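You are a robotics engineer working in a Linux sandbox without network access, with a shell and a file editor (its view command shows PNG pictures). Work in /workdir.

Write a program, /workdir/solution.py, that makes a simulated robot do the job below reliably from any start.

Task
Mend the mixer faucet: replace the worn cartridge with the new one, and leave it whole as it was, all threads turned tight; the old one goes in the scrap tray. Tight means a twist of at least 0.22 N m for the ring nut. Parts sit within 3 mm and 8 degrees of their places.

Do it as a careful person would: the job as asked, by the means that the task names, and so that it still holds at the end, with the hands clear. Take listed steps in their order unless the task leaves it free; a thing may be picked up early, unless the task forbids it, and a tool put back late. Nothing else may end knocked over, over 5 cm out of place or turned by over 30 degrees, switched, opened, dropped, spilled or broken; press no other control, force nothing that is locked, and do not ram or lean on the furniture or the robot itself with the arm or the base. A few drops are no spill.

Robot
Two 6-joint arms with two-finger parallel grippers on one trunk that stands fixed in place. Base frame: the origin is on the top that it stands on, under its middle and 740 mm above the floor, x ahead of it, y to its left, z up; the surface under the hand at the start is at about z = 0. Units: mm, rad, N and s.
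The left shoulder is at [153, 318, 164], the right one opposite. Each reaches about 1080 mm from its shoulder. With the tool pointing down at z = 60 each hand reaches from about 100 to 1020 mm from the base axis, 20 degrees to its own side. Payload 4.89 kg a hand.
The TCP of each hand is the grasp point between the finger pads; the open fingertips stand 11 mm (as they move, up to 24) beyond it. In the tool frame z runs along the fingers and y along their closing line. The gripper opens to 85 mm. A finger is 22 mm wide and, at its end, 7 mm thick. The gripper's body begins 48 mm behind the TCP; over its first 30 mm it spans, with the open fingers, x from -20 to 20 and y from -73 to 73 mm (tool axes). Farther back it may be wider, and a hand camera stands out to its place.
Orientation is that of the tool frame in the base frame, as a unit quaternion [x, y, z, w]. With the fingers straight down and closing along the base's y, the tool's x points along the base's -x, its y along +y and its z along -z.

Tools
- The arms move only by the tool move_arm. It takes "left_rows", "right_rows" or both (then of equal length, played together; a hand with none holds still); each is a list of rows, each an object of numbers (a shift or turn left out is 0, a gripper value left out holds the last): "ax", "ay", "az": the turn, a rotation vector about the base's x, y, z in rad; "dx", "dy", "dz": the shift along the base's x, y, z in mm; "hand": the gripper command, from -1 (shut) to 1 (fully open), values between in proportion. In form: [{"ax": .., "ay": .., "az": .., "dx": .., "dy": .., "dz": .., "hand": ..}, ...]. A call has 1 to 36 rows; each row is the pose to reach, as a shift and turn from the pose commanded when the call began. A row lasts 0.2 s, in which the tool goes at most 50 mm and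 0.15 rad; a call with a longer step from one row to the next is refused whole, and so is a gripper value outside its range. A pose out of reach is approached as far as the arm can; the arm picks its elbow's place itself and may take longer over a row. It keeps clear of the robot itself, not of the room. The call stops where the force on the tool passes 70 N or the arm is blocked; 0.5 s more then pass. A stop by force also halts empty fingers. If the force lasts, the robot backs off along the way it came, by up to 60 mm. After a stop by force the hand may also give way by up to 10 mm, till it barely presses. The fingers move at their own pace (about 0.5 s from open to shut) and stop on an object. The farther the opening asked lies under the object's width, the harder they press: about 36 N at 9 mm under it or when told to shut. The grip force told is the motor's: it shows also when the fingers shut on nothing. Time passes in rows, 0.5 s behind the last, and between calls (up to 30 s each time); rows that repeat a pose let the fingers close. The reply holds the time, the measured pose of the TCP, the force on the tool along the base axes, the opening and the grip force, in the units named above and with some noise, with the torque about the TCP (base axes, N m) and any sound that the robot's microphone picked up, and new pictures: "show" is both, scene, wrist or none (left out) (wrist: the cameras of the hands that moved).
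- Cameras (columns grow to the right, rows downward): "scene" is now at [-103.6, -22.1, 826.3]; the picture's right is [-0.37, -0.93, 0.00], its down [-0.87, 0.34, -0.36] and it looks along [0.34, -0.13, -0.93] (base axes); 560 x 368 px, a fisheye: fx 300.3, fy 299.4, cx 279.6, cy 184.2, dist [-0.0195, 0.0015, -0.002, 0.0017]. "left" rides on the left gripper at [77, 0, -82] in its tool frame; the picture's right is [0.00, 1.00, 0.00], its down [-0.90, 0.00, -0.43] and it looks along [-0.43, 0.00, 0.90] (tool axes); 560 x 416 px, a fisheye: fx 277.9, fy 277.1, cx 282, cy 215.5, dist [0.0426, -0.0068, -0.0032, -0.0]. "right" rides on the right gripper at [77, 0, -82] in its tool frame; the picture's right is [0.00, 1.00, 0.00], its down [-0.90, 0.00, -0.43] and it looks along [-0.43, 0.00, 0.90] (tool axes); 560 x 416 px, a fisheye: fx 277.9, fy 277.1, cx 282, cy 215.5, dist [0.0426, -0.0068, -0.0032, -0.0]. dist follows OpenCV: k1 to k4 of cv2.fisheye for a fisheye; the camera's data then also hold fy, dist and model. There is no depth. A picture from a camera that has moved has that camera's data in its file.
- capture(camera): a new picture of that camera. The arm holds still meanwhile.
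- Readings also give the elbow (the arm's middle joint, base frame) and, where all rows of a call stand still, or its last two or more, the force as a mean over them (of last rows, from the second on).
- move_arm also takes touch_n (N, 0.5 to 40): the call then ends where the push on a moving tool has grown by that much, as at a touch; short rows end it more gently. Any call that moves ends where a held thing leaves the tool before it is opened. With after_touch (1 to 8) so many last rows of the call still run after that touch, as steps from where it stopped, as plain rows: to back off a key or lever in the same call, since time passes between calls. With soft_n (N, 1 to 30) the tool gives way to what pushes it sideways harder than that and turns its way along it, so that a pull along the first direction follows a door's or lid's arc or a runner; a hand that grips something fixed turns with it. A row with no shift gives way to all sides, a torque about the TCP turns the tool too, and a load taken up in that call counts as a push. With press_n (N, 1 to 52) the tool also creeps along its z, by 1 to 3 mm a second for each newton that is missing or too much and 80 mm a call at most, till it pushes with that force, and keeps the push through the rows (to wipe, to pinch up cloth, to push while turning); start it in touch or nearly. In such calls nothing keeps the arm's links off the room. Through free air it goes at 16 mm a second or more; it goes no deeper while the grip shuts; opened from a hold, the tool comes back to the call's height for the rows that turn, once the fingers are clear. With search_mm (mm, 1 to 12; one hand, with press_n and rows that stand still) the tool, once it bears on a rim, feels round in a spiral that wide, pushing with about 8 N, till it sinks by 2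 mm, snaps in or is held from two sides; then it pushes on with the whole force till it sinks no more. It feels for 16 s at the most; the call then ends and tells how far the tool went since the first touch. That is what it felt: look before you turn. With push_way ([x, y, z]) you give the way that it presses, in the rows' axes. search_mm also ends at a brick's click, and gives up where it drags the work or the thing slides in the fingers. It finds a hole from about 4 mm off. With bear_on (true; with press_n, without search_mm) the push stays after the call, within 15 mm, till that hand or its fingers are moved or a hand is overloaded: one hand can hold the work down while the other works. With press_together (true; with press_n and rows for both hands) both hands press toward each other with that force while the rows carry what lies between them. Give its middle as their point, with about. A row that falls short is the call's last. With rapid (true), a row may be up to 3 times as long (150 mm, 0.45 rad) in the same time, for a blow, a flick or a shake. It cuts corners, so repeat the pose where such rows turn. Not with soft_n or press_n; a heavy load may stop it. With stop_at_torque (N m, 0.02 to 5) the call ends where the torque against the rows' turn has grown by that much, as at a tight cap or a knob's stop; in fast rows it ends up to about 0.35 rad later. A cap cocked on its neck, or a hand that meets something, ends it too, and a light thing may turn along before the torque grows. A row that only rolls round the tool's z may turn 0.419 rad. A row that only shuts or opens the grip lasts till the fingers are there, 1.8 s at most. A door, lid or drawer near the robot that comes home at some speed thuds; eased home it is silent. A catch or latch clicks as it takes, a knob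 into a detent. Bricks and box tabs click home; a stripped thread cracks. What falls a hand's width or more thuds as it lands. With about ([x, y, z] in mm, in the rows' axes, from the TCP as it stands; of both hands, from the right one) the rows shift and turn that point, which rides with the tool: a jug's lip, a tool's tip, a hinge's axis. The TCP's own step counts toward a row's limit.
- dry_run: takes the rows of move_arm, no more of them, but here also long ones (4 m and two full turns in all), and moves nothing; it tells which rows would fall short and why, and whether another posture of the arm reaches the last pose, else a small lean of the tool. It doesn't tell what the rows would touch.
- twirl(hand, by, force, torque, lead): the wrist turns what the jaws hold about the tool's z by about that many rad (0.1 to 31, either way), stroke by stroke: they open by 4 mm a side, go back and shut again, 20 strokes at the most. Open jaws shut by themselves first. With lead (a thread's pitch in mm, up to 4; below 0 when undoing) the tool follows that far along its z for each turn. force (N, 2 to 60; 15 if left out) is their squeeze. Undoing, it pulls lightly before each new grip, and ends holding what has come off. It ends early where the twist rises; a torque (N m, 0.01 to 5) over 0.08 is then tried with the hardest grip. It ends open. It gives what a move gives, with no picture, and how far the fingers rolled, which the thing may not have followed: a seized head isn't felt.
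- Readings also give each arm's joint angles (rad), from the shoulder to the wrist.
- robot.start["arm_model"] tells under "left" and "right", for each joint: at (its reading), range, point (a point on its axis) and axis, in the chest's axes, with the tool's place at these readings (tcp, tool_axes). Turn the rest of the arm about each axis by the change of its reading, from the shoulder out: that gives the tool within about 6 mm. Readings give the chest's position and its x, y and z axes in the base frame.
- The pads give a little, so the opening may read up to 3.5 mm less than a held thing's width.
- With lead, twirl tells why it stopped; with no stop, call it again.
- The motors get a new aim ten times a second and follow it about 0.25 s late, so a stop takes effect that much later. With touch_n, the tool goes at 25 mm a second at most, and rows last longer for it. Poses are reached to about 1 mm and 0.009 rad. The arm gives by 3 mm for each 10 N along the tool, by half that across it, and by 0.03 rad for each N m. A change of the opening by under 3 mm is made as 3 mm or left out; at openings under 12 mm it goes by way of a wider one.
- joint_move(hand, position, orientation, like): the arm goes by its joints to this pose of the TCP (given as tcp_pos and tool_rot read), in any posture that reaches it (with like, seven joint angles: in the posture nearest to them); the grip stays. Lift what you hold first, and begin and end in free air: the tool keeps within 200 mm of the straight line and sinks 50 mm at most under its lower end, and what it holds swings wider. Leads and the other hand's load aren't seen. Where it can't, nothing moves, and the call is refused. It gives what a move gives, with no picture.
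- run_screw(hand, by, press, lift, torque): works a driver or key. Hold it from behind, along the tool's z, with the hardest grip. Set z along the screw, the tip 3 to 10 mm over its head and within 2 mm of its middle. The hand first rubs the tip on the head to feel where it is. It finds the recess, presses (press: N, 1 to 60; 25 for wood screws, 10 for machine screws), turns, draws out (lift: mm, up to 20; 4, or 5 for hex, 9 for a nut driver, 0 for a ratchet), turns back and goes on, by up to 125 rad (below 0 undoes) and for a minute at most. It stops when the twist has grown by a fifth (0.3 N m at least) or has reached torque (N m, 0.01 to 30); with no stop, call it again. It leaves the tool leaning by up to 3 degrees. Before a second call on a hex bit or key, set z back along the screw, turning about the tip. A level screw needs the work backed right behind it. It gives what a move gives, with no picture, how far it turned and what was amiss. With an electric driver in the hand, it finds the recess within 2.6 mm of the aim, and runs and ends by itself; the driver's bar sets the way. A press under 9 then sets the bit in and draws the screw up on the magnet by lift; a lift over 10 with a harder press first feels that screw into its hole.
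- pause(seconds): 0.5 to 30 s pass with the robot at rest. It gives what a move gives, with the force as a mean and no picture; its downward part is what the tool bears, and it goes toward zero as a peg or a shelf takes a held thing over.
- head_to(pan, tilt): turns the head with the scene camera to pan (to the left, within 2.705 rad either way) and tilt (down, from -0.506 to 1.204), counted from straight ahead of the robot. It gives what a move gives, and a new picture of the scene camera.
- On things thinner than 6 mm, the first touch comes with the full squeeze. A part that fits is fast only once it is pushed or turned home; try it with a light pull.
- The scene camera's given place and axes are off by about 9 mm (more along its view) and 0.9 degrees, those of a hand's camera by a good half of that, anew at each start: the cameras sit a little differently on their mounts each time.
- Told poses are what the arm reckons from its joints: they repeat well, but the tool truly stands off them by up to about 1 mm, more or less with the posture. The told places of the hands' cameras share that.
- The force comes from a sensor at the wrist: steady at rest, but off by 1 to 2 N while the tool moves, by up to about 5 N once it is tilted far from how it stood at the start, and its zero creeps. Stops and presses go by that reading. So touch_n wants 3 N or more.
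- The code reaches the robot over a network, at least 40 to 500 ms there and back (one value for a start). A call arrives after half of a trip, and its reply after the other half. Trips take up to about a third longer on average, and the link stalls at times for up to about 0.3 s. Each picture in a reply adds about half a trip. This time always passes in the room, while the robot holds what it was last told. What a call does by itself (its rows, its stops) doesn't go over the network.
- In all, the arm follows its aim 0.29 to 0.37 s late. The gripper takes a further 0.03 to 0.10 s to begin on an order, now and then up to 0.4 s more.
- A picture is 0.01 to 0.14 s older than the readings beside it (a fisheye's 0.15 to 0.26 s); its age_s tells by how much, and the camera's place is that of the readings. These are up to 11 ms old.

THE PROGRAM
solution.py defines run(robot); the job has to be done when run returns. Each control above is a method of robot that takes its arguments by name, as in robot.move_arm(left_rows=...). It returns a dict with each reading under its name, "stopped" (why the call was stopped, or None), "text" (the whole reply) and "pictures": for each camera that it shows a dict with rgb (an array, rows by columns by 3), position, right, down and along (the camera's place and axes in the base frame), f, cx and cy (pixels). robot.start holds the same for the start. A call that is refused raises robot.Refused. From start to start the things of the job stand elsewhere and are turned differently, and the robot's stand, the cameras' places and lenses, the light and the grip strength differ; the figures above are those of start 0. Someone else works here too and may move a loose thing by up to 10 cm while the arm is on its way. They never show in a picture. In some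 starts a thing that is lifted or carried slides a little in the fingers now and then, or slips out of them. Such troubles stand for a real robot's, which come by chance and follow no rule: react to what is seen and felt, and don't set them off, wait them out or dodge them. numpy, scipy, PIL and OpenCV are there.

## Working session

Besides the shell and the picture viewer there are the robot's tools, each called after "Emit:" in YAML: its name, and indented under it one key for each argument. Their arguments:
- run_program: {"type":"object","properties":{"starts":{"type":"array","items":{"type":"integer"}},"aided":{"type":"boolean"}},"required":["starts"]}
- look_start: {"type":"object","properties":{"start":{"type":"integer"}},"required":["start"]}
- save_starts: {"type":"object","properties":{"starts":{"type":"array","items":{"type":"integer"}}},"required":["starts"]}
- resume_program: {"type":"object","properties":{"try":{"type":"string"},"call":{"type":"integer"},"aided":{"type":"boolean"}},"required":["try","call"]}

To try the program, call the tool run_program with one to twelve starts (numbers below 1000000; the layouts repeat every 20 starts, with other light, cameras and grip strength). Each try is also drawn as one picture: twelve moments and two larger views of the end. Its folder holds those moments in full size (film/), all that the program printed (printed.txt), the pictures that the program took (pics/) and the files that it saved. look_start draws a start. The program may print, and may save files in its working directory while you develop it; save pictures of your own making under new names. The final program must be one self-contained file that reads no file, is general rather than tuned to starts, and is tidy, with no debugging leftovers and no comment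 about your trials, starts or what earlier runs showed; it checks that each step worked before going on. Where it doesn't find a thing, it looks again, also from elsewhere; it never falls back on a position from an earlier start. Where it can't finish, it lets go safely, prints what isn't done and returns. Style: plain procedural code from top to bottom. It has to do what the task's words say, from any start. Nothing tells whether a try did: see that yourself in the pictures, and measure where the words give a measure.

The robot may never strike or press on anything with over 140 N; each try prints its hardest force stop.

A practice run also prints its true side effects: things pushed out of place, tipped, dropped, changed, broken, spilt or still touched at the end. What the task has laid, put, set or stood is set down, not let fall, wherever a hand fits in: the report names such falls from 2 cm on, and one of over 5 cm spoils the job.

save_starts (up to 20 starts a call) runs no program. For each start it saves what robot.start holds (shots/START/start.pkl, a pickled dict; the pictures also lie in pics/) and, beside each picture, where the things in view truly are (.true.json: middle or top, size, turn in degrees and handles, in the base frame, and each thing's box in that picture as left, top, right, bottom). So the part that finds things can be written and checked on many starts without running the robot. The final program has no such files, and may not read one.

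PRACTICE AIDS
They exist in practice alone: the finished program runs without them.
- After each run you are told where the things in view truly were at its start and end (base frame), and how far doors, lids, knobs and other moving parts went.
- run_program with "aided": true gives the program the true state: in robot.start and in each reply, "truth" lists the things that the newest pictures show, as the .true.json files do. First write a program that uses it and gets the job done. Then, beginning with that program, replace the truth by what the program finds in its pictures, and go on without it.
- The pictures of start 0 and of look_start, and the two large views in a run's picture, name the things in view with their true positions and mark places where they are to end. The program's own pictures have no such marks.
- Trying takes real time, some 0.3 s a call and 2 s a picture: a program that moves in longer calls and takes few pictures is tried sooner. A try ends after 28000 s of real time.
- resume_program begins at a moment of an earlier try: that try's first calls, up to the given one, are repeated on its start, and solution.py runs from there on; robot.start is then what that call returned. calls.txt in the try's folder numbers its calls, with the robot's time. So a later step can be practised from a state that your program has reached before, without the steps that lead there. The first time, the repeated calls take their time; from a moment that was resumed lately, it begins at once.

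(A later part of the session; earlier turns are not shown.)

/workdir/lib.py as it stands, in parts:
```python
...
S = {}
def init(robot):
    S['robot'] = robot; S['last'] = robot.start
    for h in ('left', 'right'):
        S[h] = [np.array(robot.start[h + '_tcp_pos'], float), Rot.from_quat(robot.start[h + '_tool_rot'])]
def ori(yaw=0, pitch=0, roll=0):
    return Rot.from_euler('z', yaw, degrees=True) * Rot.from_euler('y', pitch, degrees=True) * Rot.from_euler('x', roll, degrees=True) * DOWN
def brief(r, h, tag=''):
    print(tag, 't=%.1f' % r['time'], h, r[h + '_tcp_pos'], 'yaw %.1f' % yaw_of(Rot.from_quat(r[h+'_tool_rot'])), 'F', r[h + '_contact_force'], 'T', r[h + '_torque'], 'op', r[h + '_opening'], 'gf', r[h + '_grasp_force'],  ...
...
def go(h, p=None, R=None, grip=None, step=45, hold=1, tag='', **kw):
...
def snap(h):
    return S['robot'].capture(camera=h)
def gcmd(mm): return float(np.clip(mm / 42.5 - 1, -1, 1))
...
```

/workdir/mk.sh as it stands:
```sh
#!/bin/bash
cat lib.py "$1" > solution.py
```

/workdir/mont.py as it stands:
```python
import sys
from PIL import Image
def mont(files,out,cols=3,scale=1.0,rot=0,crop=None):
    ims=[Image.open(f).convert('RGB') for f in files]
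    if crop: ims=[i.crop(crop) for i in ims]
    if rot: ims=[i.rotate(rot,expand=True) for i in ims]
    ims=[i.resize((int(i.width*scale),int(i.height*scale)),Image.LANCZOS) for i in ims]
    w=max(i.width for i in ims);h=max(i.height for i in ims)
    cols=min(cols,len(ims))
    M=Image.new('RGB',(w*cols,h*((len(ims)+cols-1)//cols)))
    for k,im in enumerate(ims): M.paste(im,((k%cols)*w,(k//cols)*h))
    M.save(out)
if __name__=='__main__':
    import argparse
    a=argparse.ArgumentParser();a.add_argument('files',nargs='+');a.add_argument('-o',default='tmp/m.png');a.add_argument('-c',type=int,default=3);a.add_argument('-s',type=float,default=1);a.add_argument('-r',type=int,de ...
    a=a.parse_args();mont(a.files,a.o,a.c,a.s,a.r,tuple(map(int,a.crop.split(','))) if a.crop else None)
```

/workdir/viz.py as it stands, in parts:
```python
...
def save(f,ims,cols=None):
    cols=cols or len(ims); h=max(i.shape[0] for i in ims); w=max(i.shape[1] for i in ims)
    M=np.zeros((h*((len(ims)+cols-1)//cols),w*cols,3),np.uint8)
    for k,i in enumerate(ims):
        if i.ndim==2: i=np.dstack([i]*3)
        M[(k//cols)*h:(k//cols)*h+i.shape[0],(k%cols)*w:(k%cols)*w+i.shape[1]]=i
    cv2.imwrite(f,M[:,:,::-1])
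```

Emit:
resume_program:
  try: "005_start4"
  call: 120
  aided: true

```text
start 4: the program ran to its end; ended at 377 s after 34 calls; force stops 0; side effects: mx cartridge is still touched; picture: runs/006_start4/film.png
truly, at the start (base frame, mm): new cartridge middle [194.0, 24.0, 36.0], turned -19.0 degrees; faucet lever middle [332.0, 130.0, 156.0], turned -90.0 degrees; faucet dome middle [370.0, 130.0, 124.0], turned -90.0 degrees; scrap top [400.0, -70.0, 4.0], turned -90.0 degrees; leaflet middle [677.0, 332.0, 133.0], turned -93.0 degrees; scrap tray middle [400.0, -70.0, 11.0], turned -90.0 degrees
truly, at the end (base frame, mm): new cartridge middle [370.0, 130.0, 126.0], turned -90.0 degrees; faucet lever middle [294.0, -223.0, 9.0], turned -85.0 degrees; ring nut middle [248.0, -200.0, 16.0], turned -127.0 degrees; faucet dome middle [249.0, -100.0, 19.0], turned -89.0 degrees; worn cartridge middle [400.0, -70.0, 40.0], turned -90.0 degrees; scrap top [400.0, -70.0, 4.0], turned -90.0 degrees; scrap tray middle [400.0, -70.0, 11.0], turned -90.0 degrees; leaflet middle [677.0, 332.0, 133.0], turned -93.0 degrees
row 4 (row 4: joint 6 at its end (1 is at the shoulder); short by 10.0 mm and 0.07 rad)']
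 t=345.9 left [330.7, 382.1, 237.2] yaw -88.4 F [-3.1, -1.7, 3.4] T [0.53, -0.26, 0.36] op 85.1 gf 0.1  
 t=347.2 left [287.9, 374.8, 225.4] yaw -93.1 F [-3.2, -1.2, 3.0] T [0.46, -0.29, 0.37] op 85.1 gf 0.0  ["left hand out of reach, approached as far as the arm can: row 2 (row 2: the arm would meet the robot's body; short by 31.0 mm and 0.052 rad)"]
 t=351.9 left [537.8, 525.2, 425.1] yaw 11.3 F [0.2, 0.7, -2.3] T [-0.02, 0.08, 0.03] op 85.1 gf 0.1  
 t=354.2 right [369.6, 129.7, 229.4] yaw 0.0 F [0.4, -1.6, -0.4] T [0.23, 0.09, 0.01] op 8.7 gf 40.9  
   TRUE {'name': 'new cartridge', 'centre': [370.0, 130.0, 183.0], 'size': [40.0, 35.0, 72.0], 'yaw': -90.0, 'tilt': 0, 'foot_top_z': [147.0, 219.0]}
 t=356.2 right [369.9, 129.8, 207.9] yaw 0.0 F [-0.1, -1.7, -1.6] T [0.25, 0.0, -0.01] op 8.7 gf 40.2  
 t=357.8 right [370.1, 129.9, 204.3] yaw 0.0 F [-0.3, -0.4, -2.1] T [0.12, -0.17, -0.01] op 8.7 gf 40.5 STOP ["stopped in row 4 (right hand): the force on the tool changed by as much as was asked; the commanded pose now lies on the row's line, as far along as t"]
   TRUE {'name': 'new cartridge', 'centre': [370.0, 130.0, 158.0], 'size': [40.0, 35.0, 72.0], 'yaw': -90.0, 'tilt': 0, 'foot_top_z': [122.0, 194.0]}
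 t=360.4 right [370.3, 130.0, 198.3] yaw 0.0 F [-0.8, -1.8, 3.9] T [0.07, 0.0, 0.02] op 8.7 gf 41.2  
 t=362.3 right [370.0, 130.1, 193.4] yaw 0.0 F [-1.2, -2.6, 3.7] T [0.11, 0.01, 0.01] op 8.7 gf 41.0  
 t=364.2 right [370.1, 130.1, 188.8] yaw 0.0 F [-0.9, -1.3, 4.5] T [0.0, 0.0, 0.0] op 8.7 gf 40.6  
 t=366.1 right [370.2, 129.9, 183.7] yaw 0.0 F [-0.9, -1.9, 4.1] T [0.05, 0.01, -0.03] op 8.7 gf 41.0  
 t=368.0 right [370.3, 130.1, 179.1] yaw 0.0 F [-1.9, -2.0, 3.9] T [0.0, -0.05, 0.0] op 8.7 gf 40.9  
 t=369.7 right [370.1, 130.1, 175.9] yaw 0.0 F [-1.1, -1.6, 4.3] T [-0.01, 0.03, 0.01] op 8.7 gf 41.2  
 t=371.4 right [370.3, 130.1, 172.0] yaw 0.0 F [-0.8, -1.8, 4.3] T [0.04, 0.06, 0.0] op 8.7 gf 40.8  
 t=373.1 right [370.2, 130.1, 172.0] yaw 0.0 F [-2.0, -2.8, 9.9] T [-0.02, 0.04, 0.0] op 8.7 gf 40.5  
 t=374.8 right [370.1, 130.1, 171.9] yaw 0.0 F [-3.0, -4.5, 16.3] T [-0.03, 0.06, -0.01] op 8.7 gf 40.5  
 t=376.5 right [370.0, 130.1, 171.9] yaw -0.0 F [-4.0, -6.2, 23.0] T [-0.03, 0.08, -0.01] op 8.7 gf 40.4  
   TRUE {'name': 'new cartridge', 'centre': [370.0, 130.0, 126.0], 'size': [40.0, 35.0, 72.0], 'yaw': -90.0, 'tilt': 0, 'foot_top_z': [90.0, 162.0]}
```

```bash
cd /workdir; R=runs/006_start4; head -13 $R/printed.txt | cut -c1-250;  python3 mont.py $(ls $R/pics/*.png | tail -n 8) -r 180 -c 4 -s .85 -o tmp/a.png; ls $R/pics/*.png | tail -n 8 | xargs -n1 basename | tr '\n' ' '; tail -1 $R/calls.txt
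```

```text
 t=321.9 right [193.8, 23.4, 199.5] yaw -7.3 F [-0.4, -0.5, -1.3] T [0.06, -0.03, -0.03] op 40.5 gf 0.0  
 t=324.0 right [196.0, 25.8, 78.9] yaw -7.3 F [-0.1, -1.2, -0.4] T [0.15, 0.03, 0.0] op 40.5 gf 0.0  
grip t=325.9 right [196.0, 25.8, 79.0] yaw -7.3 F [-0.1, -1.1, -0.5] T [0.13, 0.01, 0.01] op 12.4 gf 40.8  
   TRUE {'name': 'new cartridge', 'centre': [194.0, 26.0, 36.0], 'size': [40.0, 35.0, 72.0], 'yaw': -6.0, 'tilt': 0, 'foot_top_z': [0.0, 72.0]}
 t=327.6 right [196.0, 25.8, 79.0] yaw -7.3 F [-0.1, -0.9, -0.5] T [0.12, 0.03, 0.0] op 34.7 gf 0.1  
 t=331.0 right [195.9, 26.0, 78.9] yaw 82.8 F [-0.9, -0.6, -0.4] T [0.09, -0.12, -0.02] op 34.7 gf 0.1  
grip t=332.5 right [195.8, 26.0, 78.8] yaw 82.8 F [-1.0, -0.8, -0.5] T [0.13, -0.11, -0.01] op 8.7 gf 40.9  
   TRUE {'name': 'new cartridge', 'centre': [195.0, 26.0, 36.0], 'size': [40.0, 35.0, 72.0], 'yaw': -7.0, 'tilt': 1, 'foot_top_z': [0.0, 72.0]}
 t=334.5 right [193.5, 23.7, 199.8] yaw 82.8 F [-0.7, -0.5, -1.9] T [0.07, -0.06, -0.02] op 8.7 gf 40.6  
 t=337.8 right [330.0, -20.4, 419.9] yaw 0.0 F [-1.2, -0.6, -0.9] T [0.09, -0.15, -0.03] op 8.7 gf 40.3  
 t=341.7 left [329.9, 330.2, 250.1] yaw -90.1 F [-4.2, -1.8, 3.9] T [0.65, -0.25, 0.54] op 85.1 gf 0.0  
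 t=343.4 left [330.9, 171.9, 287.5] yaw -70.8 F [-6.9, -1.7, 4.2] T [0.65, 0.04, 1.0] op 85.1 gf 0.0  ['left hand out of reach, approached as far as the arm can: row 4 (row 4: joint 6 at its end (1 is at the shoulder); short by 10.0 mm and 0.07 rad)'
 t=345.9 left [330.7, 382.1, 237.2] yaw -88.4 F [-3.1, -1.7, 3.4] T [0.53, -0.26, 0.36] op 85.1 gf 0.1  
152_right.png 154_right.png 159_right.png 164_left.png 167_left.png 171_right.png 174_right.png 186_right.png 154 376.7 s capture
```

View /workdir/tmp/a.png

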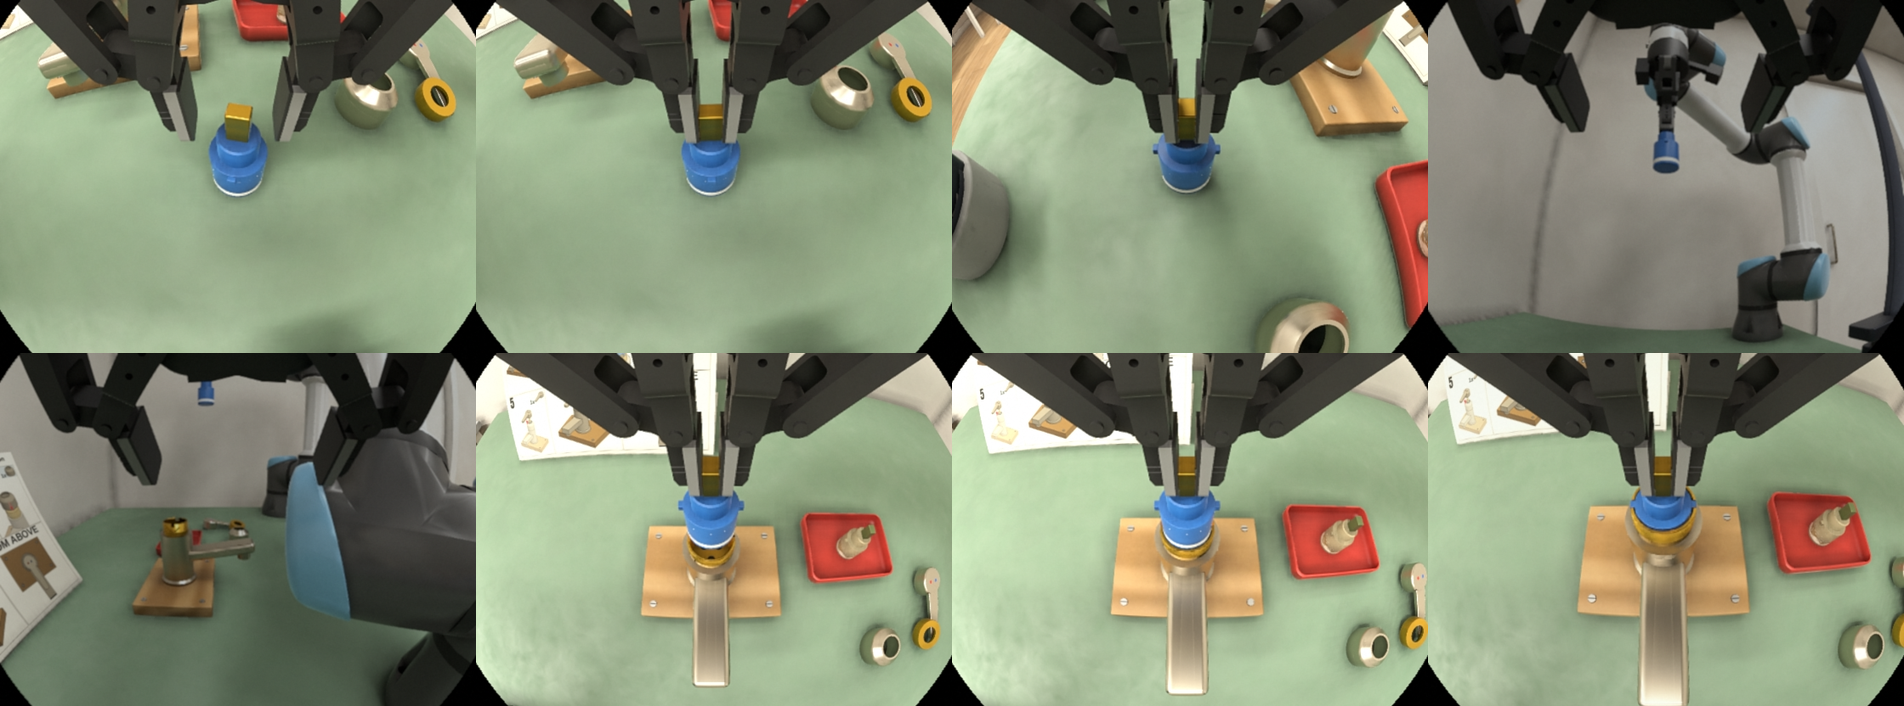

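```bash
cd /workdir; grep -n "" runs/006_start4/calls.txt | sed -n 121,135p | tr '\n' ';'; cat > e6.py <<'EOF'
def run(robot):
    init(robot)
    h='right'
    go('left',[400,330,400],ori(-90,0))
    go('left',[330,300,330],ori(-90,-50))
    go(h,[330,20,330],ori(90,-80))
    go(h,[330,90,300],ori(90,-110))
    snap('left')
    go('left',[330,240,330],ori(-90,-40));snap('left')
    go('left',[400,400,400],ori(-90,0))
    go(h,[330,-100,330],ori(90,0))
    go(h,[250,-150,200],ori(150,-45)); snap(h)
    go(h,[330,-100,330],ori(180,0))
    go(h,[250,0,330],ori(180,-20)); snap(h)
    r=robot.dry_run(right_rows=[dict(dx=-160,dy=-15,dz=-250)]); print(r)
EOF
./mk.sh e6.py
```

```text
121:121 321.9 s move_arm;122:122 324.0 s move_arm;123:123 324.2 s capture;124:124 325.9 s move_arm;125:125 326.1 s capture;126:126 327.6 s move_arm;127:127 331.0 s move_arm;128:128 332.5 s move_arm;129:129 332.7 s capture;130:130 334.5 s move_arm;131:131 337.8 s move_arm;132:132 341.7 s move_arm;133:133 343.4 s move_arm;134:134 343.7 s capture;135:135 345.9 s move_arm;
```

Emit:
resume_program:
  try: "006_start4"
  call: 131
  aided: true

```text
start 4: the program ran to its end; ended at 366 s after 15 calls; force stops 0; side effects: mx cartridge is still touched; picture: runs/007_start4/film.png
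truly, at the start (base frame, mm): new cartridge middle [194.0, 24.0, 36.0], turned -19.0 degrees; faucet lever middle [332.0, 130.0, 156.0], turned -90.0 degrees; faucet dome middle [370.0, 130.0, 124.0], turned -90.0 degrees; scrap top [400.0, -70.0, 4.0], turned -90.0 degrees; leaflet middle [677.0, 332.0, 133.0], turned -93.0 degrees; scrap tray middle [400.0, -70.0, 11.0], turned -90.0 degrees
truly, at the end (base frame, mm): new cartridge middle [241.0, -16.0, 294.0], turned 90.0 degrees; faucet lever middle [294.0, -223.0, 9.0], turned -85.0 degrees; ring nut middle [248.0, -200.0, 16.0], turned -127.0 degrees; faucet dome middle [249.0, -100.0, 19.0], turned -89.0 degrees; worn cartridge middle [400.0, -70.0, 40.0], turned -90.0 degrees; scrap top [400.0, -70.0, 4.0], turned -90.0 degrees; scrap tray middle [400.0, -70.0, 11.0], turned -90.0 degrees; leaflet middle [677.0, 332.0, 133.0], turned -93.0 degrees
 t=341.3 left [400.0, 330.3, 400.3] yaw -90.0 F [-0.2, 0.0, 0.2] T [0.0, -0.03, 0.0] op 85.1 gf 0.1  
 t=343.8 left [329.9, 299.8, 330.4] yaw -89.9 F [-3.3, -1.3, 3.4] T [0.51, -0.26, 0.39] op 85.1 gf 0.0  
 t=347.9 right [329.7, 20.2, 330.3] yaw 89.6 F [-0.7, 0.6, 0.0] T [-0.19, -0.08, -0.14] op 8.7 gf 40.8  
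 t=349.7 right [329.9, 74.5, 308.4] yaw -89.2 F [-0.6, 1.8, -0.6] T [-0.05, -0.06, -0.16] op 8.7 gf 40.4  ['right hand out of reach, approached as far as the arm can: row 4 (row 4: joint 4 at its end (1 is at the shoulder); short by 18.0 mm and 0.14 rad)']
 t=351.5 left [329.6, 240.3, 329.7] yaw -89.9 F [-2.0, -0.8, 2.7] T [0.33, -0.18, 0.2] op 85.1 gf 0.1  
 t=353.9 left [400.1, 400.0, 399.7] yaw -89.9 F [-0.2, -0.8, -0.1] T [0.11, -0.04, 0.0] op 85.1 gf 0.0  
 t=357.9 right [329.5, -115.5, 338.7] yaw 90.2 F [-0.4, -1.1, -0.4] T [0.17, -0.01, -0.01] op 8.7 gf 41.4  
 t=360.9 right [249.7, -165.6, 208.8] yaw 150.0 F [-1.1, 1.0, -0.3] T [-0.18, -0.13, -0.02] op 8.7 gf 41.0  
 t=363.8 right [330.2, -115.8, 339.6] yaw 179.7 F [-1.3, -0.9, -1.5] T [0.11, -0.18, 0.01] op 8.7 gf 40.8  
 t=365.5 right [249.9, -16.2, 338.3] yaw 179.7 F [-0.6, -0.7, -1.3] T [0.09, -0.06, -0.05] op 8.7 gf 41.1  
{'stopped': None, 'text': 'every row is in reach', 'every row is in reach': '', 'truth': [{'name': 'new cartridge', 'centre': [241.0, -16.0, 294.0], 'size': [40.0, 35.0, 72.0], 'yaw': 90.0, 'tilt': 11, 'foot_top_z': [256.0, 333.0]}, {'name': 'faucet lever', 'centre': [294.0, -223.0, 9.0], 'size': [46.0, 121.0, 25.0], 'yaw': -85.0, 'tilt': 13, 'foot_top_z': [-17.0, 34.0]}, {'name': 'ring nut', 'centre': [248.0, -200.0, 16.0], 'size': [48.0, 48.0, 17.0], 'yaw': -127.0, 'tilt': 19, 'foot_top_z': [-1.0, 32.0]}, {'name': 'faucet dome', 'centre': [249.0, -100.0, 19.0], 'size': [54.0, 54.0, 38.0], 'yaw': -89.0, 'tilt': 0, 'foot_top_z': [0.0, 38.0]}, {'name': 'worn cartridge', 'centre': [400.0, -70.0, 40.0], 'size': [40.0, 35.0, 72.0], 'yaw': -90.0, 'tilt': 0, 'foot_top_z': [4.0, 76.0]}, {'name': 'scrap', 'top': [400.0, -70.0, 4.0], 'size': [134.0, 94.0], 'yaw': -90.0}, {'name': 'scrap tray', 'centre':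 [400.0, -70.0, 11.0], 'size': [140.0, 100.0, 22.0], 'yaw': -90.0, 'tilt': 0, 'foot_top_z': [0.0, 22.0]}, {'name': 'leaflet', 'centre': [677.0, 332.0, 133.0], 'size': [420.0, 193.0, 265.0], 'yaw': -93.0, 'tilt': 0, 'foot_top_z': [0.0, 265.0]}], 'pictures': {}}
```

```bash
cd /workdir; R=runs/007_start4; F=($(ls $R/pics/*.png | tail -n 4)); echo ${F[@]}; python3 - ${F[@]} <<'EOF'
import sys
from PIL import Image
f=sys.argv[1:]
ims=[Image.open(x).rotate(180) for x in f]
ims[1]=ims[1].crop((180,100,380,250)).resize((560,416),Image.LANCZOS).point(lambda v:min(255,int(v*1.6)))
M=Image.new('RGB',(1120,832))
for k,i in enumerate(ims): M.paste(i,((k%2)*560,(k//2)*416))
M.save('tmp/a.png')
EOF
```

```text
runs/007_start4/pics/168_left.png runs/007_start4/pics/170_left.png runs/007_start4/pics/175_right.png runs/007_start4/pics/178_right.png
```

View /workdir/tmp/a.png

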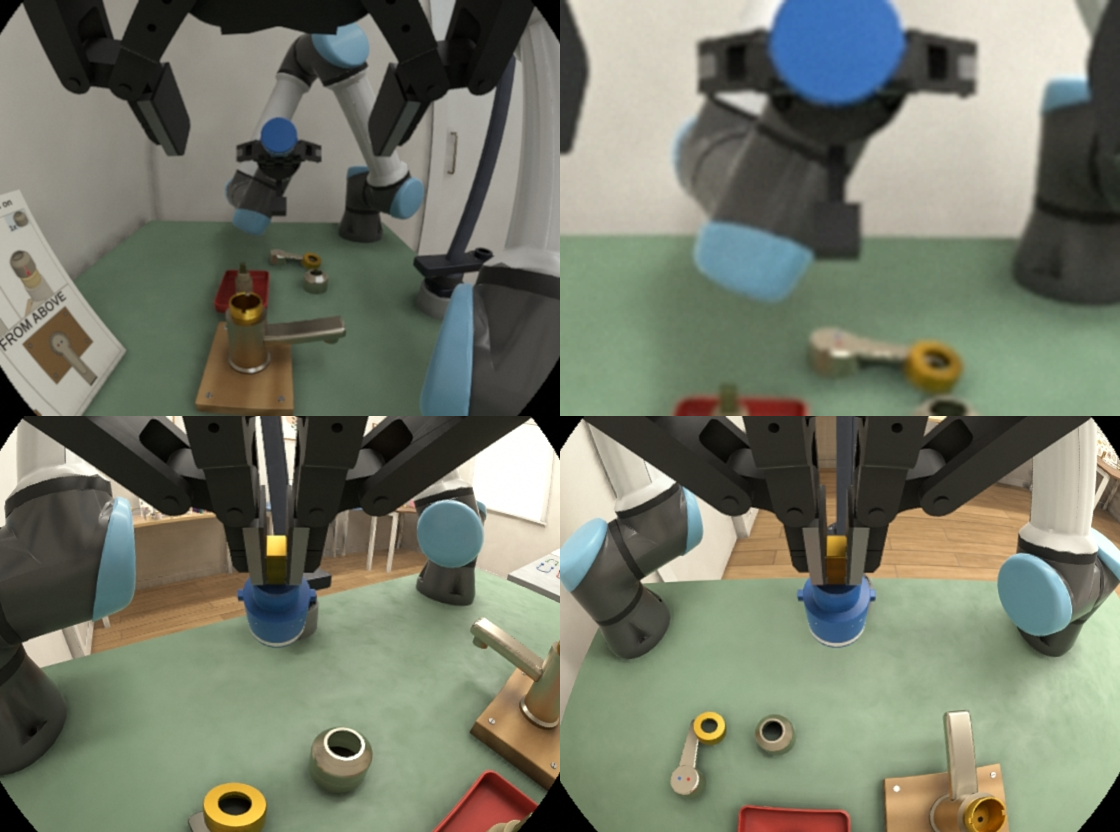

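```bash
cd /workdir; cat > e7.py <<'EOF'
def run(robot):
    init(robot)
    go('left',[400,500,400])
    go('right',[300,-100,300],ori(0))
    pts=[(98,8),(84,-15),(87,-36),(64,-89),(54,127),(101,96),(100,45),(154,-267),(75,40)]
    seen=set()
    for h in ('right','left'):
        p0=S[h][0]
        if h=='left':
            go('right',[400,-450,400]); go('left',[300,100,300]); p0=S[h][0]
        for (x,y) in pts:
            out=''
            for yaw in range(-180,181,30) if h=='left' else range(-120,241,30):
                a=math.radians(yaw)
                d=np.array([x,y,79])-p0
                rows=[dict(az=a/2),dict(az=a),dict(az=a,dx=float(d[0]),dy=float(d[1]),dz=float(d[2]+120)),dict(az=a,dx=float(d[0]),dy=float(d[1]),dz=float(d[2]))]
                r=robot.dry_run(**{h+'_rows':rows})
                ok='every row is in reach' in r['text']
                out+=' %d'%yaw if ok else ' .'
                if not ok and len(seen)<3: seen.add(r['text'])
            print(h,x,y,out)
    for s in seen: print(s)
EOF
./mk.sh e7.py
```

```text
(no output)
```

Emit:
run_program:
  starts: [4]

```text
start 4: the program ran to its end; ended at 66 s after 238 calls; force stops 0; side effects: none; picture: runs/008_start4/film.png
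truly, at the start (base frame, mm): new cartridge middle [194.0, 24.0, 36.0], turned -19.0 degrees; faucet lever middle [332.0, 130.0, 156.0], turned -90.0 degrees; faucet dome middle [370.0, 130.0, 124.0], turned -90.0 degrees; scrap top [400.0, -70.0, 4.0], turned -90.0 degrees; leaflet middle [677.0, 332.0, 133.0], turned -93.0 degrees; scrap tray middle [400.0, -70.0, 11.0], turned -90.0 degrees
truly, at the end (base frame, mm): new cartridge middle [194.0, 24.0, 36.0], turned -19.0 degrees; faucet lever middle [332.0, 130.0, 156.0], turned -90.0 degrees; faucet dome middle [370.0, 130.0, 124.0], turned -90.0 degrees; scrap top [400.0, -70.0, 4.0], turned -90.0 degrees; scrap tray middle [400.0, -70.0, 11.0], turned -90.0 degrees
 t=1.8 left [399.8, 499.5, 399.8] yaw 0.0 F [0.4, 0.2, -0.1] T [-0.01, 0.05, 0.01] op 85.1 gf 0.0  
 t=3.9 right [299.8, -100.4, 300.3] yaw -0.0 F [-0.2, -1.1, -0.1] T [0.16, 0.01, 0.0] op 85.1 gf 0.0  
right 98 8  . -90 -60 -30 0 30 60 90 120 150 180 210 .
right 84 -15  . . -60 -30 . 30 . . 120 150 180 210 .
right 87 -36  . -90 -60 . 0 30 60 90 120 150 180 210 .
right 64 -89  . -90 -60 -30 0 30 60 90 120 150 180 210 .
right 54 127  . . . . . . . . . . . . .
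right 101 96  . -90 -60 -30 0 30 60 90 120 150 180 210 .
right 100 45  . -90 -60 -30 0 30 60 90 120 150 180 210 .
right 154 -267  . . . . . . . . . . . . .
right 75 40  . -90 . -30 0 . 60 90 . 150 180 210 .
 t=34.7 right [399.5, -450.3, 400.0] yaw 0.0 F [0.7, -0.6, -0.5] T [0.08, 0.13, -0.01] op 85.1 gf 0.0  
 t=37.9 left [299.7, 100.5, 299.8] yaw 0.0 F [0.3, -0.2, 0.3] T [0.02, 0.04, 0.0] op 85.1 gf 0.1  
left 98 8  -180 -150 -120 -90 -60 -30 0 30 60 90 . . .
left 84 -15  -180 -150 . . -60 -30 . 30 . . . . .
left 87 -36  -180 -150 -120 -90 -60 . 0 30 60 90 . . .
left 64 -89  -180 -150 -120 -90 -60 -30 0 30 60 90 . . .
left 54 127  -180 -150 -120 -90 -60 -30 0 30 60 90 . . .
left 101 96  -180 -150 -120 -90 -60 -30 0 30 60 90 . . .
left 100 45  -180 -150 -120 -90 -60 -30 0 30 60 90 . . .
left 154 -267  . . . . . . . . . . . . .
left 75 40  -180 -150 -120 -90 . -30 0 . 60 90 . . .
right hand would fall short: row 3, 4 (row 3: joint 6 at its end (1 is at the shoulder); short by 83.0 mm and 0.0 rad; no clear posture reaches the last pose from here; it does with the tool turned by [0.122, 0.227, 0.0] rad about the base axes)
right hand would fall short: row 2, 3 (row 2: joint 6 at its end (1 is at the shoulder); short by 1.0 mm and 0.541 rad; another posture of the arm reaches the last pose)
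right hand would fall short: row 3, 4 (row 3: joint 6 at its end (1 is at the shoulder); short by 82.0 mm and 0.0 rad; another posture of the arm reaches the last pose)
```

```bash
cd /workdir; cat >> lib.py <<'EOF'
def roll(h, ang, dz=0, step=0.4, tag='roll', **kw):
    n = max(1, int(math.ceil(abs(ang) / step)))
    rows = [dict(az=ang * i / n, dz=dz * i / n) for i in range(1, n + 1)]
    r = S['robot'].move_arm(**{h + '_rows': rows}, **kw); S['last'] = r
    p, R = S[h]
    S[h] = [p + [0, 0, dz], Rot.from_rotvec([0, 0, ang]) * R]
    if r['stopped'] or 'press_n' in kw: S[h] = [np.array(r[h + '_tcp_pos'], float), Rot.from_quat(r[h + '_tool_rot'])]
    brief(r, h, tag); return r
def tr(h, name):
    r = snap(h)
    for o in r['truth']:
        if name in o['name']: print('     TRUE', o['name'], o['centre'], o['yaw'], o['tilt'], 'rel', np.round(np.array(o['centre']) - S['last'][h + '_tcp_pos'], 1)); return o
EOF
cat > e8.py <<'EOF'
def put(h,x,y,z,name,op):
    go(h,[x,y,S[h][0][2]]); go(h,[x,y,z+10]); tr(h,name)
    go(h,[x,y,z-6],touch_n=4,step=3,tag='down')
    go(h,grip=gcmd(op),hold=0); go(h,[x,y,220]); tr(h,name)
def run(robot):
    init(robot)
    h='right'
    go('left',[400,500,400])
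    X,Y=370,130
    go(h,[X,Y,230],ori(0),grip=gcmd(64))
    go(h,[X,Y,165],step=20)
    go(h,grip=-1,hold=0,tag='grip'); tr(h,'lever')
    go(h,[X,Y,220],step=10)
    put(h,480,-220,24,'lever',64)
    go(h,[X,Y,220],grip=gcmd(72))
    go(h,[X,Y,128],step=20)
    go(h,grip=-1,hold=0,tag='grip'); tr(h,'dome')
    for dz in (2,4,6,9,12,16):
        go(h,[X,Y,128+dz],step=2,hold=2,tag='lift')
    go(h,[X,Y,220],step=20)
    put(h,280,-100,23,'dome',72)
    go(h,[X,Y,220],ori(-100),grip=gcmd(64))
    go(h,[X,Y,135.5],step=20)
    for k in range(4):
        go(h,grip=-1,hold=0,tag='grip')
        if k==0:
            for j in range(4): roll(h,0.05)
            roll(h,5.0,1.3)
        else: roll(h,5.2,1.3)
        go(h,S[h][0]+[0,0,2],tag='pull',hold=2); tr(h,'nut')
        if k==3: break
        go(h,S[h][0]-[0,0,2])
        go(h,grip=gcmd(60),hold=0)
        roll(h,-5.2)
EOF
./mk.sh e8.py
```

```text
(no output)
```

Emit:
run_program:
  starts: [4]
  aided: true

```text
start 4: the program ran to its end; ended at 110 s after 62 calls; force stops 0; side effects: mx nut is still touched; picture: runs/009_start4/film.png
truly, at the start (base frame, mm): new cartridge middle [194.0, 24.0, 36.0], turned -19.0 degrees; faucet lever middle [332.0, 130.0, 156.0], turned -90.0 degrees; faucet dome middle [370.0, 130.0, 124.0], turned -90.0 degrees; scrap top [400.0, -70.0, 4.0], turned -90.0 degrees; leaflet middle [677.0, 332.0, 133.0], turned -93.0 degrees; scrap tray middle [400.0, -70.0, 11.0], turned -90.0 degrees
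truly, at the end (base frame, mm): new cartridge middle [194.0, 24.0, 36.0], turned -19.0 degrees; faucet lever middle [443.0, -220.0, 13.0], turned -89.0 degrees; ring nut middle [370.0, 130.0, 128.0], turned 22.0 degrees; faucet dome middle [280.0, -100.0, 19.0], turned -90.0 degrees; worn cartridge middle [370.0, 130.0, 126.0], turned -90.0 degrees; scrap top [400.0, -70.0, 4.0], turned -90.0 degrees; scrap tray middle [400.0, -70.0, 11.0], turned -90.0 degrees; leaflet middle [677.0, 332.0, 133.0], turned -93.0 degrees
f 40.7  
roll t=67.2 right [370.7, 130.0, 136.9] yaw -161.9 F [2.6, 0.3, -1.0] T [0.01, 0.0, -0.05] op 47.6 gf 40.3  
pull t=68.7 right [370.7, 130.0, 136.9] yaw -161.7 F [3.0, 1.6, -5.6] T [0.1, -0.19, -0.02] op 47.6 gf 40.2  
     TRUE ring nut [370.0, 130.0, 122.0] -152.0 0 rel [ -0.7   0.  -14.9]
 t=70.3 right [370.6, 129.9, 136.9] yaw -161.7 F [2.8, 0.9, -1.6] T [0.09, -0.18, 0.02] op 47.6 gf 41.0  
 t=71.6 right [369.8, 129.9, 136.8] yaw -162.2 F [0.2, 0.0, 0.2] T [0.0, 0.05, -0.01] op 60.5 gf 0.1  
roll t=75.2 right [369.8, 129.9, 136.5] yaw -99.9 F [-0.8, -0.8, -1.1] T [0.11, -0.09, 0.0] op 60.5 gf 0.0  
grip t=77.1 right [369.9, 129.9, 136.8] yaw -99.9 F [0.8, 0.0, -1.1] T [0.2, 0.32, -0.04] op 47.6 gf 40.8  
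roll t=80.6 right [370.2, 129.8, 138.1] yaw -162.2 F [-0.2, -0.4, 0.0] T [0.09, -0.02, -0.07] op 47.6 gf 40.7  
pull t=82.1 right [370.2, 129.8, 138.1] yaw -162.2 F [0.1, 0.2, -6.2] T [0.08, -0.04, -0.02] op 47.6 gf 40.5  
     TRUE ring nut [370.0, 130.0, 124.0] 146.0 0 rel [ -0.2   0.2 -14.1]
 t=83.7 right [370.2, 129.8, 138.1] yaw -162.2 F [-0.8, -1.1, -0.8] T [0.08, -0.02, -0.03] op 47.6 gf 40.3  
 t=85.0 right [370.2, 129.8, 138.1] yaw -162.2 F [-0.4, -0.6, -0.4] T [0.1, -0.03, -0.03] op 60.5 gf 0.0  
roll t=88.5 right [370.0, 130.1, 137.7] yaw -100.2 F [-0.3, -0.2, -0.2] T [0.02, 0.0, -0.02] op 60.7 gf 0.1  
grip t=90.6 right [370.1, 130.1, 138.0] yaw -100.2 F [-0.2, -0.9, -0.5] T [0.1, 0.02, 0.0] op 47.6 gf 40.3  
roll t=94.2 right [370.1, 129.8, 139.3] yaw -162.3 F [-0.6, -0.5, -0.3] T [0.04, -0.01, -0.06] op 47.6 gf 40.8  
pull t=95.7 right [370.1, 129.8, 139.3] yaw -162.2 F [-0.1, -0.2, -6.5] T [0.11, -0.03, -0.02] op 47.6 gf 40.9  
     TRUE ring nut [370.0, 130.0, 125.0] 83.0 0 rel [ -0.1   0.2 -14.3]
 t=97.3 right [370.1, 129.8, 139.3] yaw -162.2 F [-0.9, -0.8, -1.1] T [0.05, -0.03, -0.02] op 47.6 gf 41.2  
 t=98.6 right [370.1, 129.8, 139.2] yaw -162.2 F [-0.5, -0.3, -0.5] T [0.05, -0.02, -0.03] op 60.7 gf 0.0  
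roll t=102.2 right [370.1, 129.8, 138.8] yaw -100.2 F [-1.0, -0.3, -0.5] T [0.04, -0.13, -0.02] op 60.7 gf 0.0  
grip t=104.1 right [369.9, 130.0, 139.1] yaw -100.2 F [-0.8, -0.4, -0.3] T [0.05, -0.09, -0.02] op 47.6 gf 39.9  
roll t=107.6 right [369.6, 130.1, 140.2] yaw -162.1 F [-0.9, -0.5, -0.1] T [0.07, -0.09, -0.01] op 47.6 gf 40.6  
pull t=109.1 right [370.1, 130.2, 142.2] yaw -162.1 F [-0.2, -0.2, -1.3] T [0.01, 0.01, -0.02] op 47.6 gf 40.1  
     TRUE ring nut [370.0, 130.0, 128.0] 22.0 0 rel [ -0.1  -0.2 -14.2]
```

```bash
cd /workdir; R=$(ls -d runs/* | tail -1); head -36 $R/printed.txt | cut -c1-150; tail -1 $R/calls.txt
```

```text
 t=1.8 left [399.8, 499.5, 399.8] yaw 0.0 F [0.4, 0.2, -0.1] T [-0.01, 0.05, 0.01] op 85.1 gf 0.0  
 t=4.1 right [369.6, 130.4, 230.0] yaw 0.0 F [0.1, -0.8, 0.0] T [0.12, 0.04, 0.0] op 64.4 gf 0.1  
 t=6.0 right [369.5, 130.1, 165.0] yaw 0.0 F [-0.2, -0.3, -0.1] T [0.04, -0.01, 0.0] op 64.4 gf 0.0  
grip t=8.1 right [369.6, 130.0, 165.4] yaw 0.0 F [0.1, -0.2, 0.4] T [0.04, 0.02, 0.0] op 45.5 gf 40.3  
     TRUE faucet lever [332.0, 130.0, 157.0] -90.0 2 rel [-37.6   0.   -8.4]
 t=10.7 right [369.8, 129.9, 220.2] yaw 0.0 F [-0.1, -0.4, -1.9] T [0.05, -0.03, -0.02] op 45.5 gf 40.4  
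 t=13.7 right [479.5, -219.7, 220.6] yaw 0.0 F [-0.7, 0.4, -1.5] T [-0.04, -0.09, -0.01] op 45.5 gf 40.1  
 t=15.8 right [479.8, -220.1, 34.1] yaw 0.0 F [0.1, -0.4, -1.3] T [0.06, 0.02, -0.02] op 45.5 gf 40.6  
     TRUE faucet lever [442.0, -220.0, 25.0] -90.0 2 rel [-37.8   0.1  -9.1]
down t=18.3 right [480.4, -220.0, 21.9] yaw 0.0 F [-0.3, -0.6, 0.4] T [0.09, 0.02, -0.01] op 45.5 gf 40.5 STOP ["stopped in row 7 (right hand): the fo
 t=19.6 right [480.4, -220.0, 21.9] yaw 0.0 F [0.2, -0.3, 0.1] T [0.06, 0.04, 0.01] op 64.9 gf 0.1  
 t=21.8 right [479.8, -220.2, 220.2] yaw 0.0 F [-0.7, -0.4, -0.7] T [0.06, -0.07, -0.03] op 64.9 gf 0.0  
     TRUE faucet lever [443.0, -220.0, 13.0] -89.0 0 rel [-3.680e+01  2.000e-01 -2.072e+02]
 t=25.1 right [369.1, 130.6, 219.5] yaw 0.0 F [0.6, -0.1, -0.7] T [0.0, 0.08, -0.01] op 72.9 gf 0.0  
 t=27.2 right [369.4, 130.2, 128.1] yaw 0.0 F [0.0, -1.0, 0.9] T [0.15, 0.02, -0.01] op 72.9 gf 0.1  
grip t=29.1 right [369.4, 129.8, 128.4] yaw 0.0 F [-0.2, -0.7, 0.2] T [0.08, 0.0, -0.01] op 53.6 gf 40.0  
     TRUE faucet dome [370.0, 130.0, 124.0] -90.0 0 rel [ 0.6  0.2 -4.4]
lift t=31.0 right [369.4, 129.8, 128.4] yaw 0.0 F [0.3, -0.5, -2.9] T [0.11, 0.03, -0.01] op 53.6 gf 40.9  
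lift t=32.5 right [369.4, 129.8, 128.4] yaw 0.0 F [0.5, -0.3, -9.2] T [0.11, 0.02, -0.02] op 53.6 gf 40.3  
lift t=34.0 right [369.7, 130.1, 133.6] yaw 0.0 F [0.2, -0.1, -0.2] T [0.01, 0.03, -0.01] op 53.6 gf 40.6  ['heard: pop']
lift t=35.7 right [369.9, 130.1, 136.9] yaw 0.0 F [1.5, -0.7, -1.0] T [0.09, 0.24, -0.02] op 53.6 gf 40.0  
lift t=37.4 right [369.7, 130.2, 139.7] yaw 0.0 F [0.2, 0.0, -1.3] T [0.0, 0.05, -0.04] op 53.6 gf 40.2  
lift t=39.1 right [369.7, 130.3, 144.0] yaw 0.0 F [0.2, -0.2, -0.8] T [0.03, 0.06, -0.02] op 53.6 gf 40.3  
 t=40.9 right [369.6, 130.2, 219.7] yaw 0.0 F [0.1, -0.3, -1.2] T [0.05, 0.01, -0.03] op 53.6 gf 40.7  
 t=43.3 right [279.1, -100.2, 219.5] yaw 0.0 F [0.4, -1.0, -1.0] T [0.13, 0.06, -0.01] op 53.6 gf 40.5  
 t=45.3 right [279.4, -100.3, 32.6] yaw 0.0 F [-0.2, -0.9, -0.2] T [0.11, 0.02, -0.01] op 53.6 gf 40.0  
     TRUE faucet dome [280.0, -100.0, 28.0] -90.0 0 rel [ 0.6  0.3 -4.6]
down t=47.7 right [279.9, -100.3, 23.3] yaw 0.0 F [0.5, -1.0, 0.6] T [0.17, 0.06, 0.01] op 53.6 gf 40.6 STOP ["stopped in row 6 (right hand): the forc
 t=49.0 right [279.9, -100.3, 23.2] yaw 0.0 F [0.1, -1.2, -0.2] T [0.17, 0.06, 0.01] op 72.9 gf 0.1  
 t=51.1 right [280.1, -99.8, 220.0] yaw 0.0 F [-0.6, -0.4, 0.1] T [0.06, -0.04, -0.02] op 72.9 gf 0.0  
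     TRUE faucet dome [280.0, -100.0, 19.0] -90.0 0 rel [-1.00e-01 -2.00e-01 -2.01e+02]
 t=55.1 right [369.6, 130.6, 219.9] yaw -100.0 F [0.1, -0.7, 0.1] T [0.1, 0.01, -0.01] op 64.9 gf 0.1  
 t=57.2 right [370.0, 130.7, 135.2] yaw -100.0 F [0.3, 0.1, 0.2] T [0.01, 0.08, 0.01] op 64.9 gf 0.0  
grip t=59.2 right [370.1, 130.6, 135.9] yaw -100.0 F [0.6, -0.1, -0.1] T [-0.04, 0.1, 0.0] op 47.6 gf 40.9  
roll t=60.2 right [370.0, 130.6, 135.9] yaw -97.5 F [-0.8, -0.8, 0.7] T [-0.03, 0.07, -0.08] op 47.6 gf 40.8  
roll t=61.3 right [370.0, 130.6, 135.9] yaw -94.5 F [0.7, -0.9, 0.3] T [0.08, 0.21, -0.05] op 47.6 gf 40.3  
62 109.3 s capture
```

```bash
cd /workdir; cat > e9.py <<'EOF'
def run(robot):
    init(robot)
    h='right'
    X,Y=370,130
    go(h,[X,Y,200],step=20); 
    go(h,[X+1.5,Y,160],step=20); tr(h,'nut')
    go(h,[X+1.5,Y,132],touch_n=4,step=3,tag='down'); tr(h,'nut')
    go(h,press_n=5,hold=3,tag='press'); tr(h,'nut')
    go(h,[X,Y,S[h][0][2]],press_n=5,hold=3,tag='press'); tr(h,'nut')
    for k in range(3):
        roll(h,-5.2,-1.25,stop_at_torque=0.15); tr(h,'nut')
        go(h,grip=gcmd(60),hold=0)
        roll(h,5.2)
        go(h,grip=-1,hold=0,tag='grip')
    r=roll(h,-5.2,-1.25,step=0.15,stop_at_torque=0.1); tr(h,'nut')
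    for j in range(14):
        r=roll(h,-0.02)
        if r['right_torque'][2]>0.55: break
    tr(h,'nut')
    go(h,grip=gcmd(64),hold=0)
    go(h,[X,Y,220]); tr(h,'nut')
EOF
./mk.sh e9.py
```

```text
(no output)
```

Emit:
resume_program:
  try: "009_start4"
  call: 62
  aided: true

```text
start 4: the program ran to its end; ended at 174 s after 38 calls; force stops 0; side effects: none; picture: runs/010_start4/film.png
truly, at the start (base frame, mm): new cartridge middle [194.0, 24.0, 36.0], turned -19.0 degrees; faucet lever middle [332.0, 130.0, 156.0], turned -90.0 degrees; faucet dome middle [370.0, 130.0, 124.0], turned -90.0 degrees; scrap top [400.0, -70.0, 4.0], turned -90.0 degrees; leaflet middle [677.0, 332.0, 133.0], turned -93.0 degrees; scrap tray middle [400.0, -70.0, 11.0], turned -90.0 degrees
truly, at the end (base frame, mm): new cartridge middle [194.0, 24.0, 36.0], turned -19.0 degrees; faucet lever middle [443.0, -220.0, 13.0], turned -89.0 degrees; ring nut middle [370.0, 130.0, 121.0], turned -18.0 degrees; faucet dome middle [280.0, -100.0, 19.0], turned -90.0 degrees; worn cartridge middle [370.0, 130.0, 126.0], turned -90.0 degrees; scrap top [400.0, -70.0, 4.0], turned -90.0 degrees; scrap tray middle [400.0, -70.0, 11.0], turned -90.0 degrees; leaflet middle [677.0, 332.0, 133.0], turned -93.0 degrees
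.41, 0.02] op 47.6 gf 40.1  
     TRUE ring nut [370.0, 130.0, 123.0] 146.0 0 rel [ -0.3  -1.  -15.6]
 t=135.5 right [370.4, 130.0, 138.4] yaw -100.0 F [0.1, -0.7, -0.6] T [0.1, 0.03, -0.01] op 60.7 gf 0.1  
roll t=139.0 right [370.5, 130.1, 137.9] yaw -161.9 F [-1.1, -0.3, -0.3] T [0.05, -0.12, 0.0] op 60.7 gf 0.0  
grip t=140.9 right [370.6, 130.0, 138.5] yaw -162.1 F [0.2, 0.1, -0.4] T [-0.05, 0.03, -0.01] op 47.6 gf 40.2  
roll t=144.4 right [370.1, 130.5, 137.4] yaw -100.0 F [-3.2, -2.0, 0.8] T [0.09, 0.07, 0.03] op 47.6 gf 41.1  
     TRUE ring nut [370.0, 130.0, 122.0] -152.0 0 rel [ -0.1  -0.5 -15.4]
 t=146.2 right [370.5, 130.5, 137.4] yaw -100.1 F [0.4, 0.0, 0.1] T [0.02, 0.07, -0.01] op 60.7 gf 0.1  
roll t=149.6 right [370.5, 130.5, 137.0] yaw -162.2 F [-0.1, -0.2, -0.5] T [0.0, 0.0, -0.01] op 60.7 gf 0.1  
grip t=151.6 right [370.7, 130.0, 137.4] yaw -162.2 F [-0.1, -0.1, -0.1] T [-0.11, 0.07, 0.02] op 47.6 gf 40.3  
roll t=160.9 right [369.4, 129.9, 136.2] yaw -21.2 F [-1.3, -0.7, -0.1] T [0.15, -0.04, -0.15] op 47.6 gf 40.8 STOP ['stopped in row 27 (right hand): the torque grew by the amount asked; the commanded pose is now the measured one']
     TRUE ring nut [370.0, 130.0, 121.0] -11.0 0 rel [  0.6   0.1 -15.2]
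roll t=162.4 right [369.4, 129.9, 136.2] yaw -21.5 F [-0.7, -0.2, -0.3] T [0.26, -0.18, 0.15] op 47.6 gf 40.5  
roll t=163.4 right [369.4, 129.9, 136.1] yaw -22.8 F [0.3, 0.6, -0.3] T [-0.17, 0.03, 0.18] op 47.6 gf 40.2  
roll t=164.5 right [369.4, 129.9, 136.1] yaw -23.5 F [-0.2, 0.2, -0.1] T [-0.14, -0.05, 0.22] op 47.6 gf 40.0  
roll t=165.6 right [369.4, 129.9, 136.1] yaw -24.7 F [0.6, 0.8, -0.6] T [0.17, -0.16, 0.32] op 47.6 gf 40.7  
roll t=166.7 right [369.4, 130.0, 136.0] yaw -25.8 F [-0.2, -0.1, -0.1] T [0.24, -0.21, 0.39] op 47.6 gf 40.6  
roll t=167.8 right [369.4, 130.0, 136.0] yaw -26.8 F [0.3, 0.3, -0.6] T [0.11, -0.11, 0.44] op 47.6 gf 40.5  
roll t=168.9 right [369.4, 130.0, 136.0] yaw -27.9 F [-0.9, -2.2, -0.2] T [0.39, -0.17, 0.47] op 47.6 gf 40.3  
roll t=170.0 right [369.3, 130.1, 135.9] yaw -29.1 F [-0.1, -1.0, -0.8] T [0.28, -0.17, 0.58] op 47.6 gf 40.6  
     TRUE ring nut [370.0, 130.0, 121.0] -18.0 0 rel [  0.7  -0.1 -14.9]
 t=171.6 right [369.3, 130.1, 135.8] yaw -29.8 F [-0.8, -1.2, -0.9] T [0.17, -0.09, -0.01] op 64.4 gf 0.0  
 t=173.1 right [369.6, 130.4, 220.0] yaw -29.8 F [-0.5, -0.3, 0.1] T [0.02, -0.04, -0.02] op 64.4 gf 0.0  
     TRUE ring nut [370.0, 130.0, 121.0] -18.0 0 rel [  0.4  -0.4 -99. ]
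```

```bash
cd /workdir; R=$(ls -d runs/* | tail -1); head -22 $R/printed.txt | cut -c1-150; tail -1 $R/calls.txt
```

```text
 t=111.1 right [369.7, 129.9, 200.6] yaw -162.1 F [-0.7, 0.6, -0.8] T [-0.1, -0.07, -0.03] op 47.6 gf 40.3  
 t=112.8 right [371.7, 129.9, 160.6] yaw -162.1 F [0.1, 0.2, -0.9] T [-0.04, 0.05, -0.01] op 47.6 gf 40.2  
     TRUE ring nut [371.0, 130.0, 146.0] 22.0 0 rel [ -0.7   0.1 -14.6]
down t=115.2 right [371.5, 130.1, 149.9] yaw -162.1 F [-1.4, -0.7, -0.3] T [0.08, -0.1, 0.0] op 47.6 gf 40.9 STOP ["stopped in row 6 (right hand): the
     TRUE ring nut [371.0, 130.0, 136.0] 22.0 0 rel [ -0.5  -0.1 -13.9]
press t=117.2 right [370.9, 130.0, 146.5] yaw -162.1 F [-1.5, -1.6, -1.0] T [0.11, 0.1, -0.01] op 47.6 gf 40.5  
     TRUE ring nut [371.0, 130.0, 132.0] 22.0 0 rel [  0.1   0.  -14.5]
press t=119.3 right [370.7, 130.2, 141.0] yaw -162.1 F [-1.0, -1.3, -1.2] T [0.08, 0.08, 0.01] op 47.6 gf 40.2  
     TRUE ring nut [370.0, 130.0, 127.0] 22.0 1 rel [ -0.7  -0.2 -14. ]
roll t=123.1 right [369.9, 130.0, 138.9] yaw -100.0 F [-3.3, -1.4, -2.3] T [0.02, 0.0, 0.02] op 47.6 gf 40.8  
     TRUE ring nut [370.0, 130.0, 125.0] 84.0 0 rel [  0.1   0.  -13.9]
 t=124.7 right [371.0, 130.3, 140.0] yaw -100.1 F [-1.0, 0.6, -0.7] T [-0.11, -0.11, 0.0] op 60.7 gf 0.0  
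roll t=128.2 right [370.9, 130.4, 139.6] yaw -162.3 F [0.1, -0.3, 0.8] T [0.03, 0.04, -0.02] op 60.7 gf 0.2  
grip t=130.1 right [371.0, 130.2, 139.8] yaw -162.1 F [-0.2, -0.2, 0.0] T [0.04, 0.0, -0.03] op 47.6 gf 40.2  
roll t=133.8 right [370.3, 131.0, 138.6] yaw -100.3 F [-1.9, 1.9, -0.2] T [0.07, 0.41, 0.02] op 47.6 gf 40.1  
     TRUE ring nut [370.0, 130.0, 123.0] 146.0 0 rel [ -0.3  -1.  -15.6]
 t=135.5 right [370.4, 130.0, 138.4] yaw -100.0 F [0.1, -0.7, -0.6] T [0.1, 0.03, -0.01] op 60.7 gf 0.1  
roll t=139.0 right [370.5, 130.1, 137.9] yaw -161.9 F [-1.1, -0.3, -0.3] T [0.05, -0.12, 0.0] op 60.7 gf 0.0  
grip t=140.9 right [370.6, 130.0, 138.5] yaw -162.1 F [0.2, 0.1, -0.4] T [-0.05, 0.03, -0.01] op 47.6 gf 40.2  
roll t=144.4 right [370.1, 130.5, 137.4] yaw -100.0 F [-3.2, -2.0, 0.8] T [0.09, 0.07, 0.03] op 47.6 gf 41.1  
     TRUE ring nut [370.0, 130.0, 122.0] -152.0 0 rel [ -0.1  -0.5 -15.4]
 t=146.2 right [370.5, 130.5, 137.4] yaw -100.1 F [0.4, 0.0, 0.1] T [0.02, 0.07, -0.01] op 60.7 gf 0.1  
100 173.3 s capture
```

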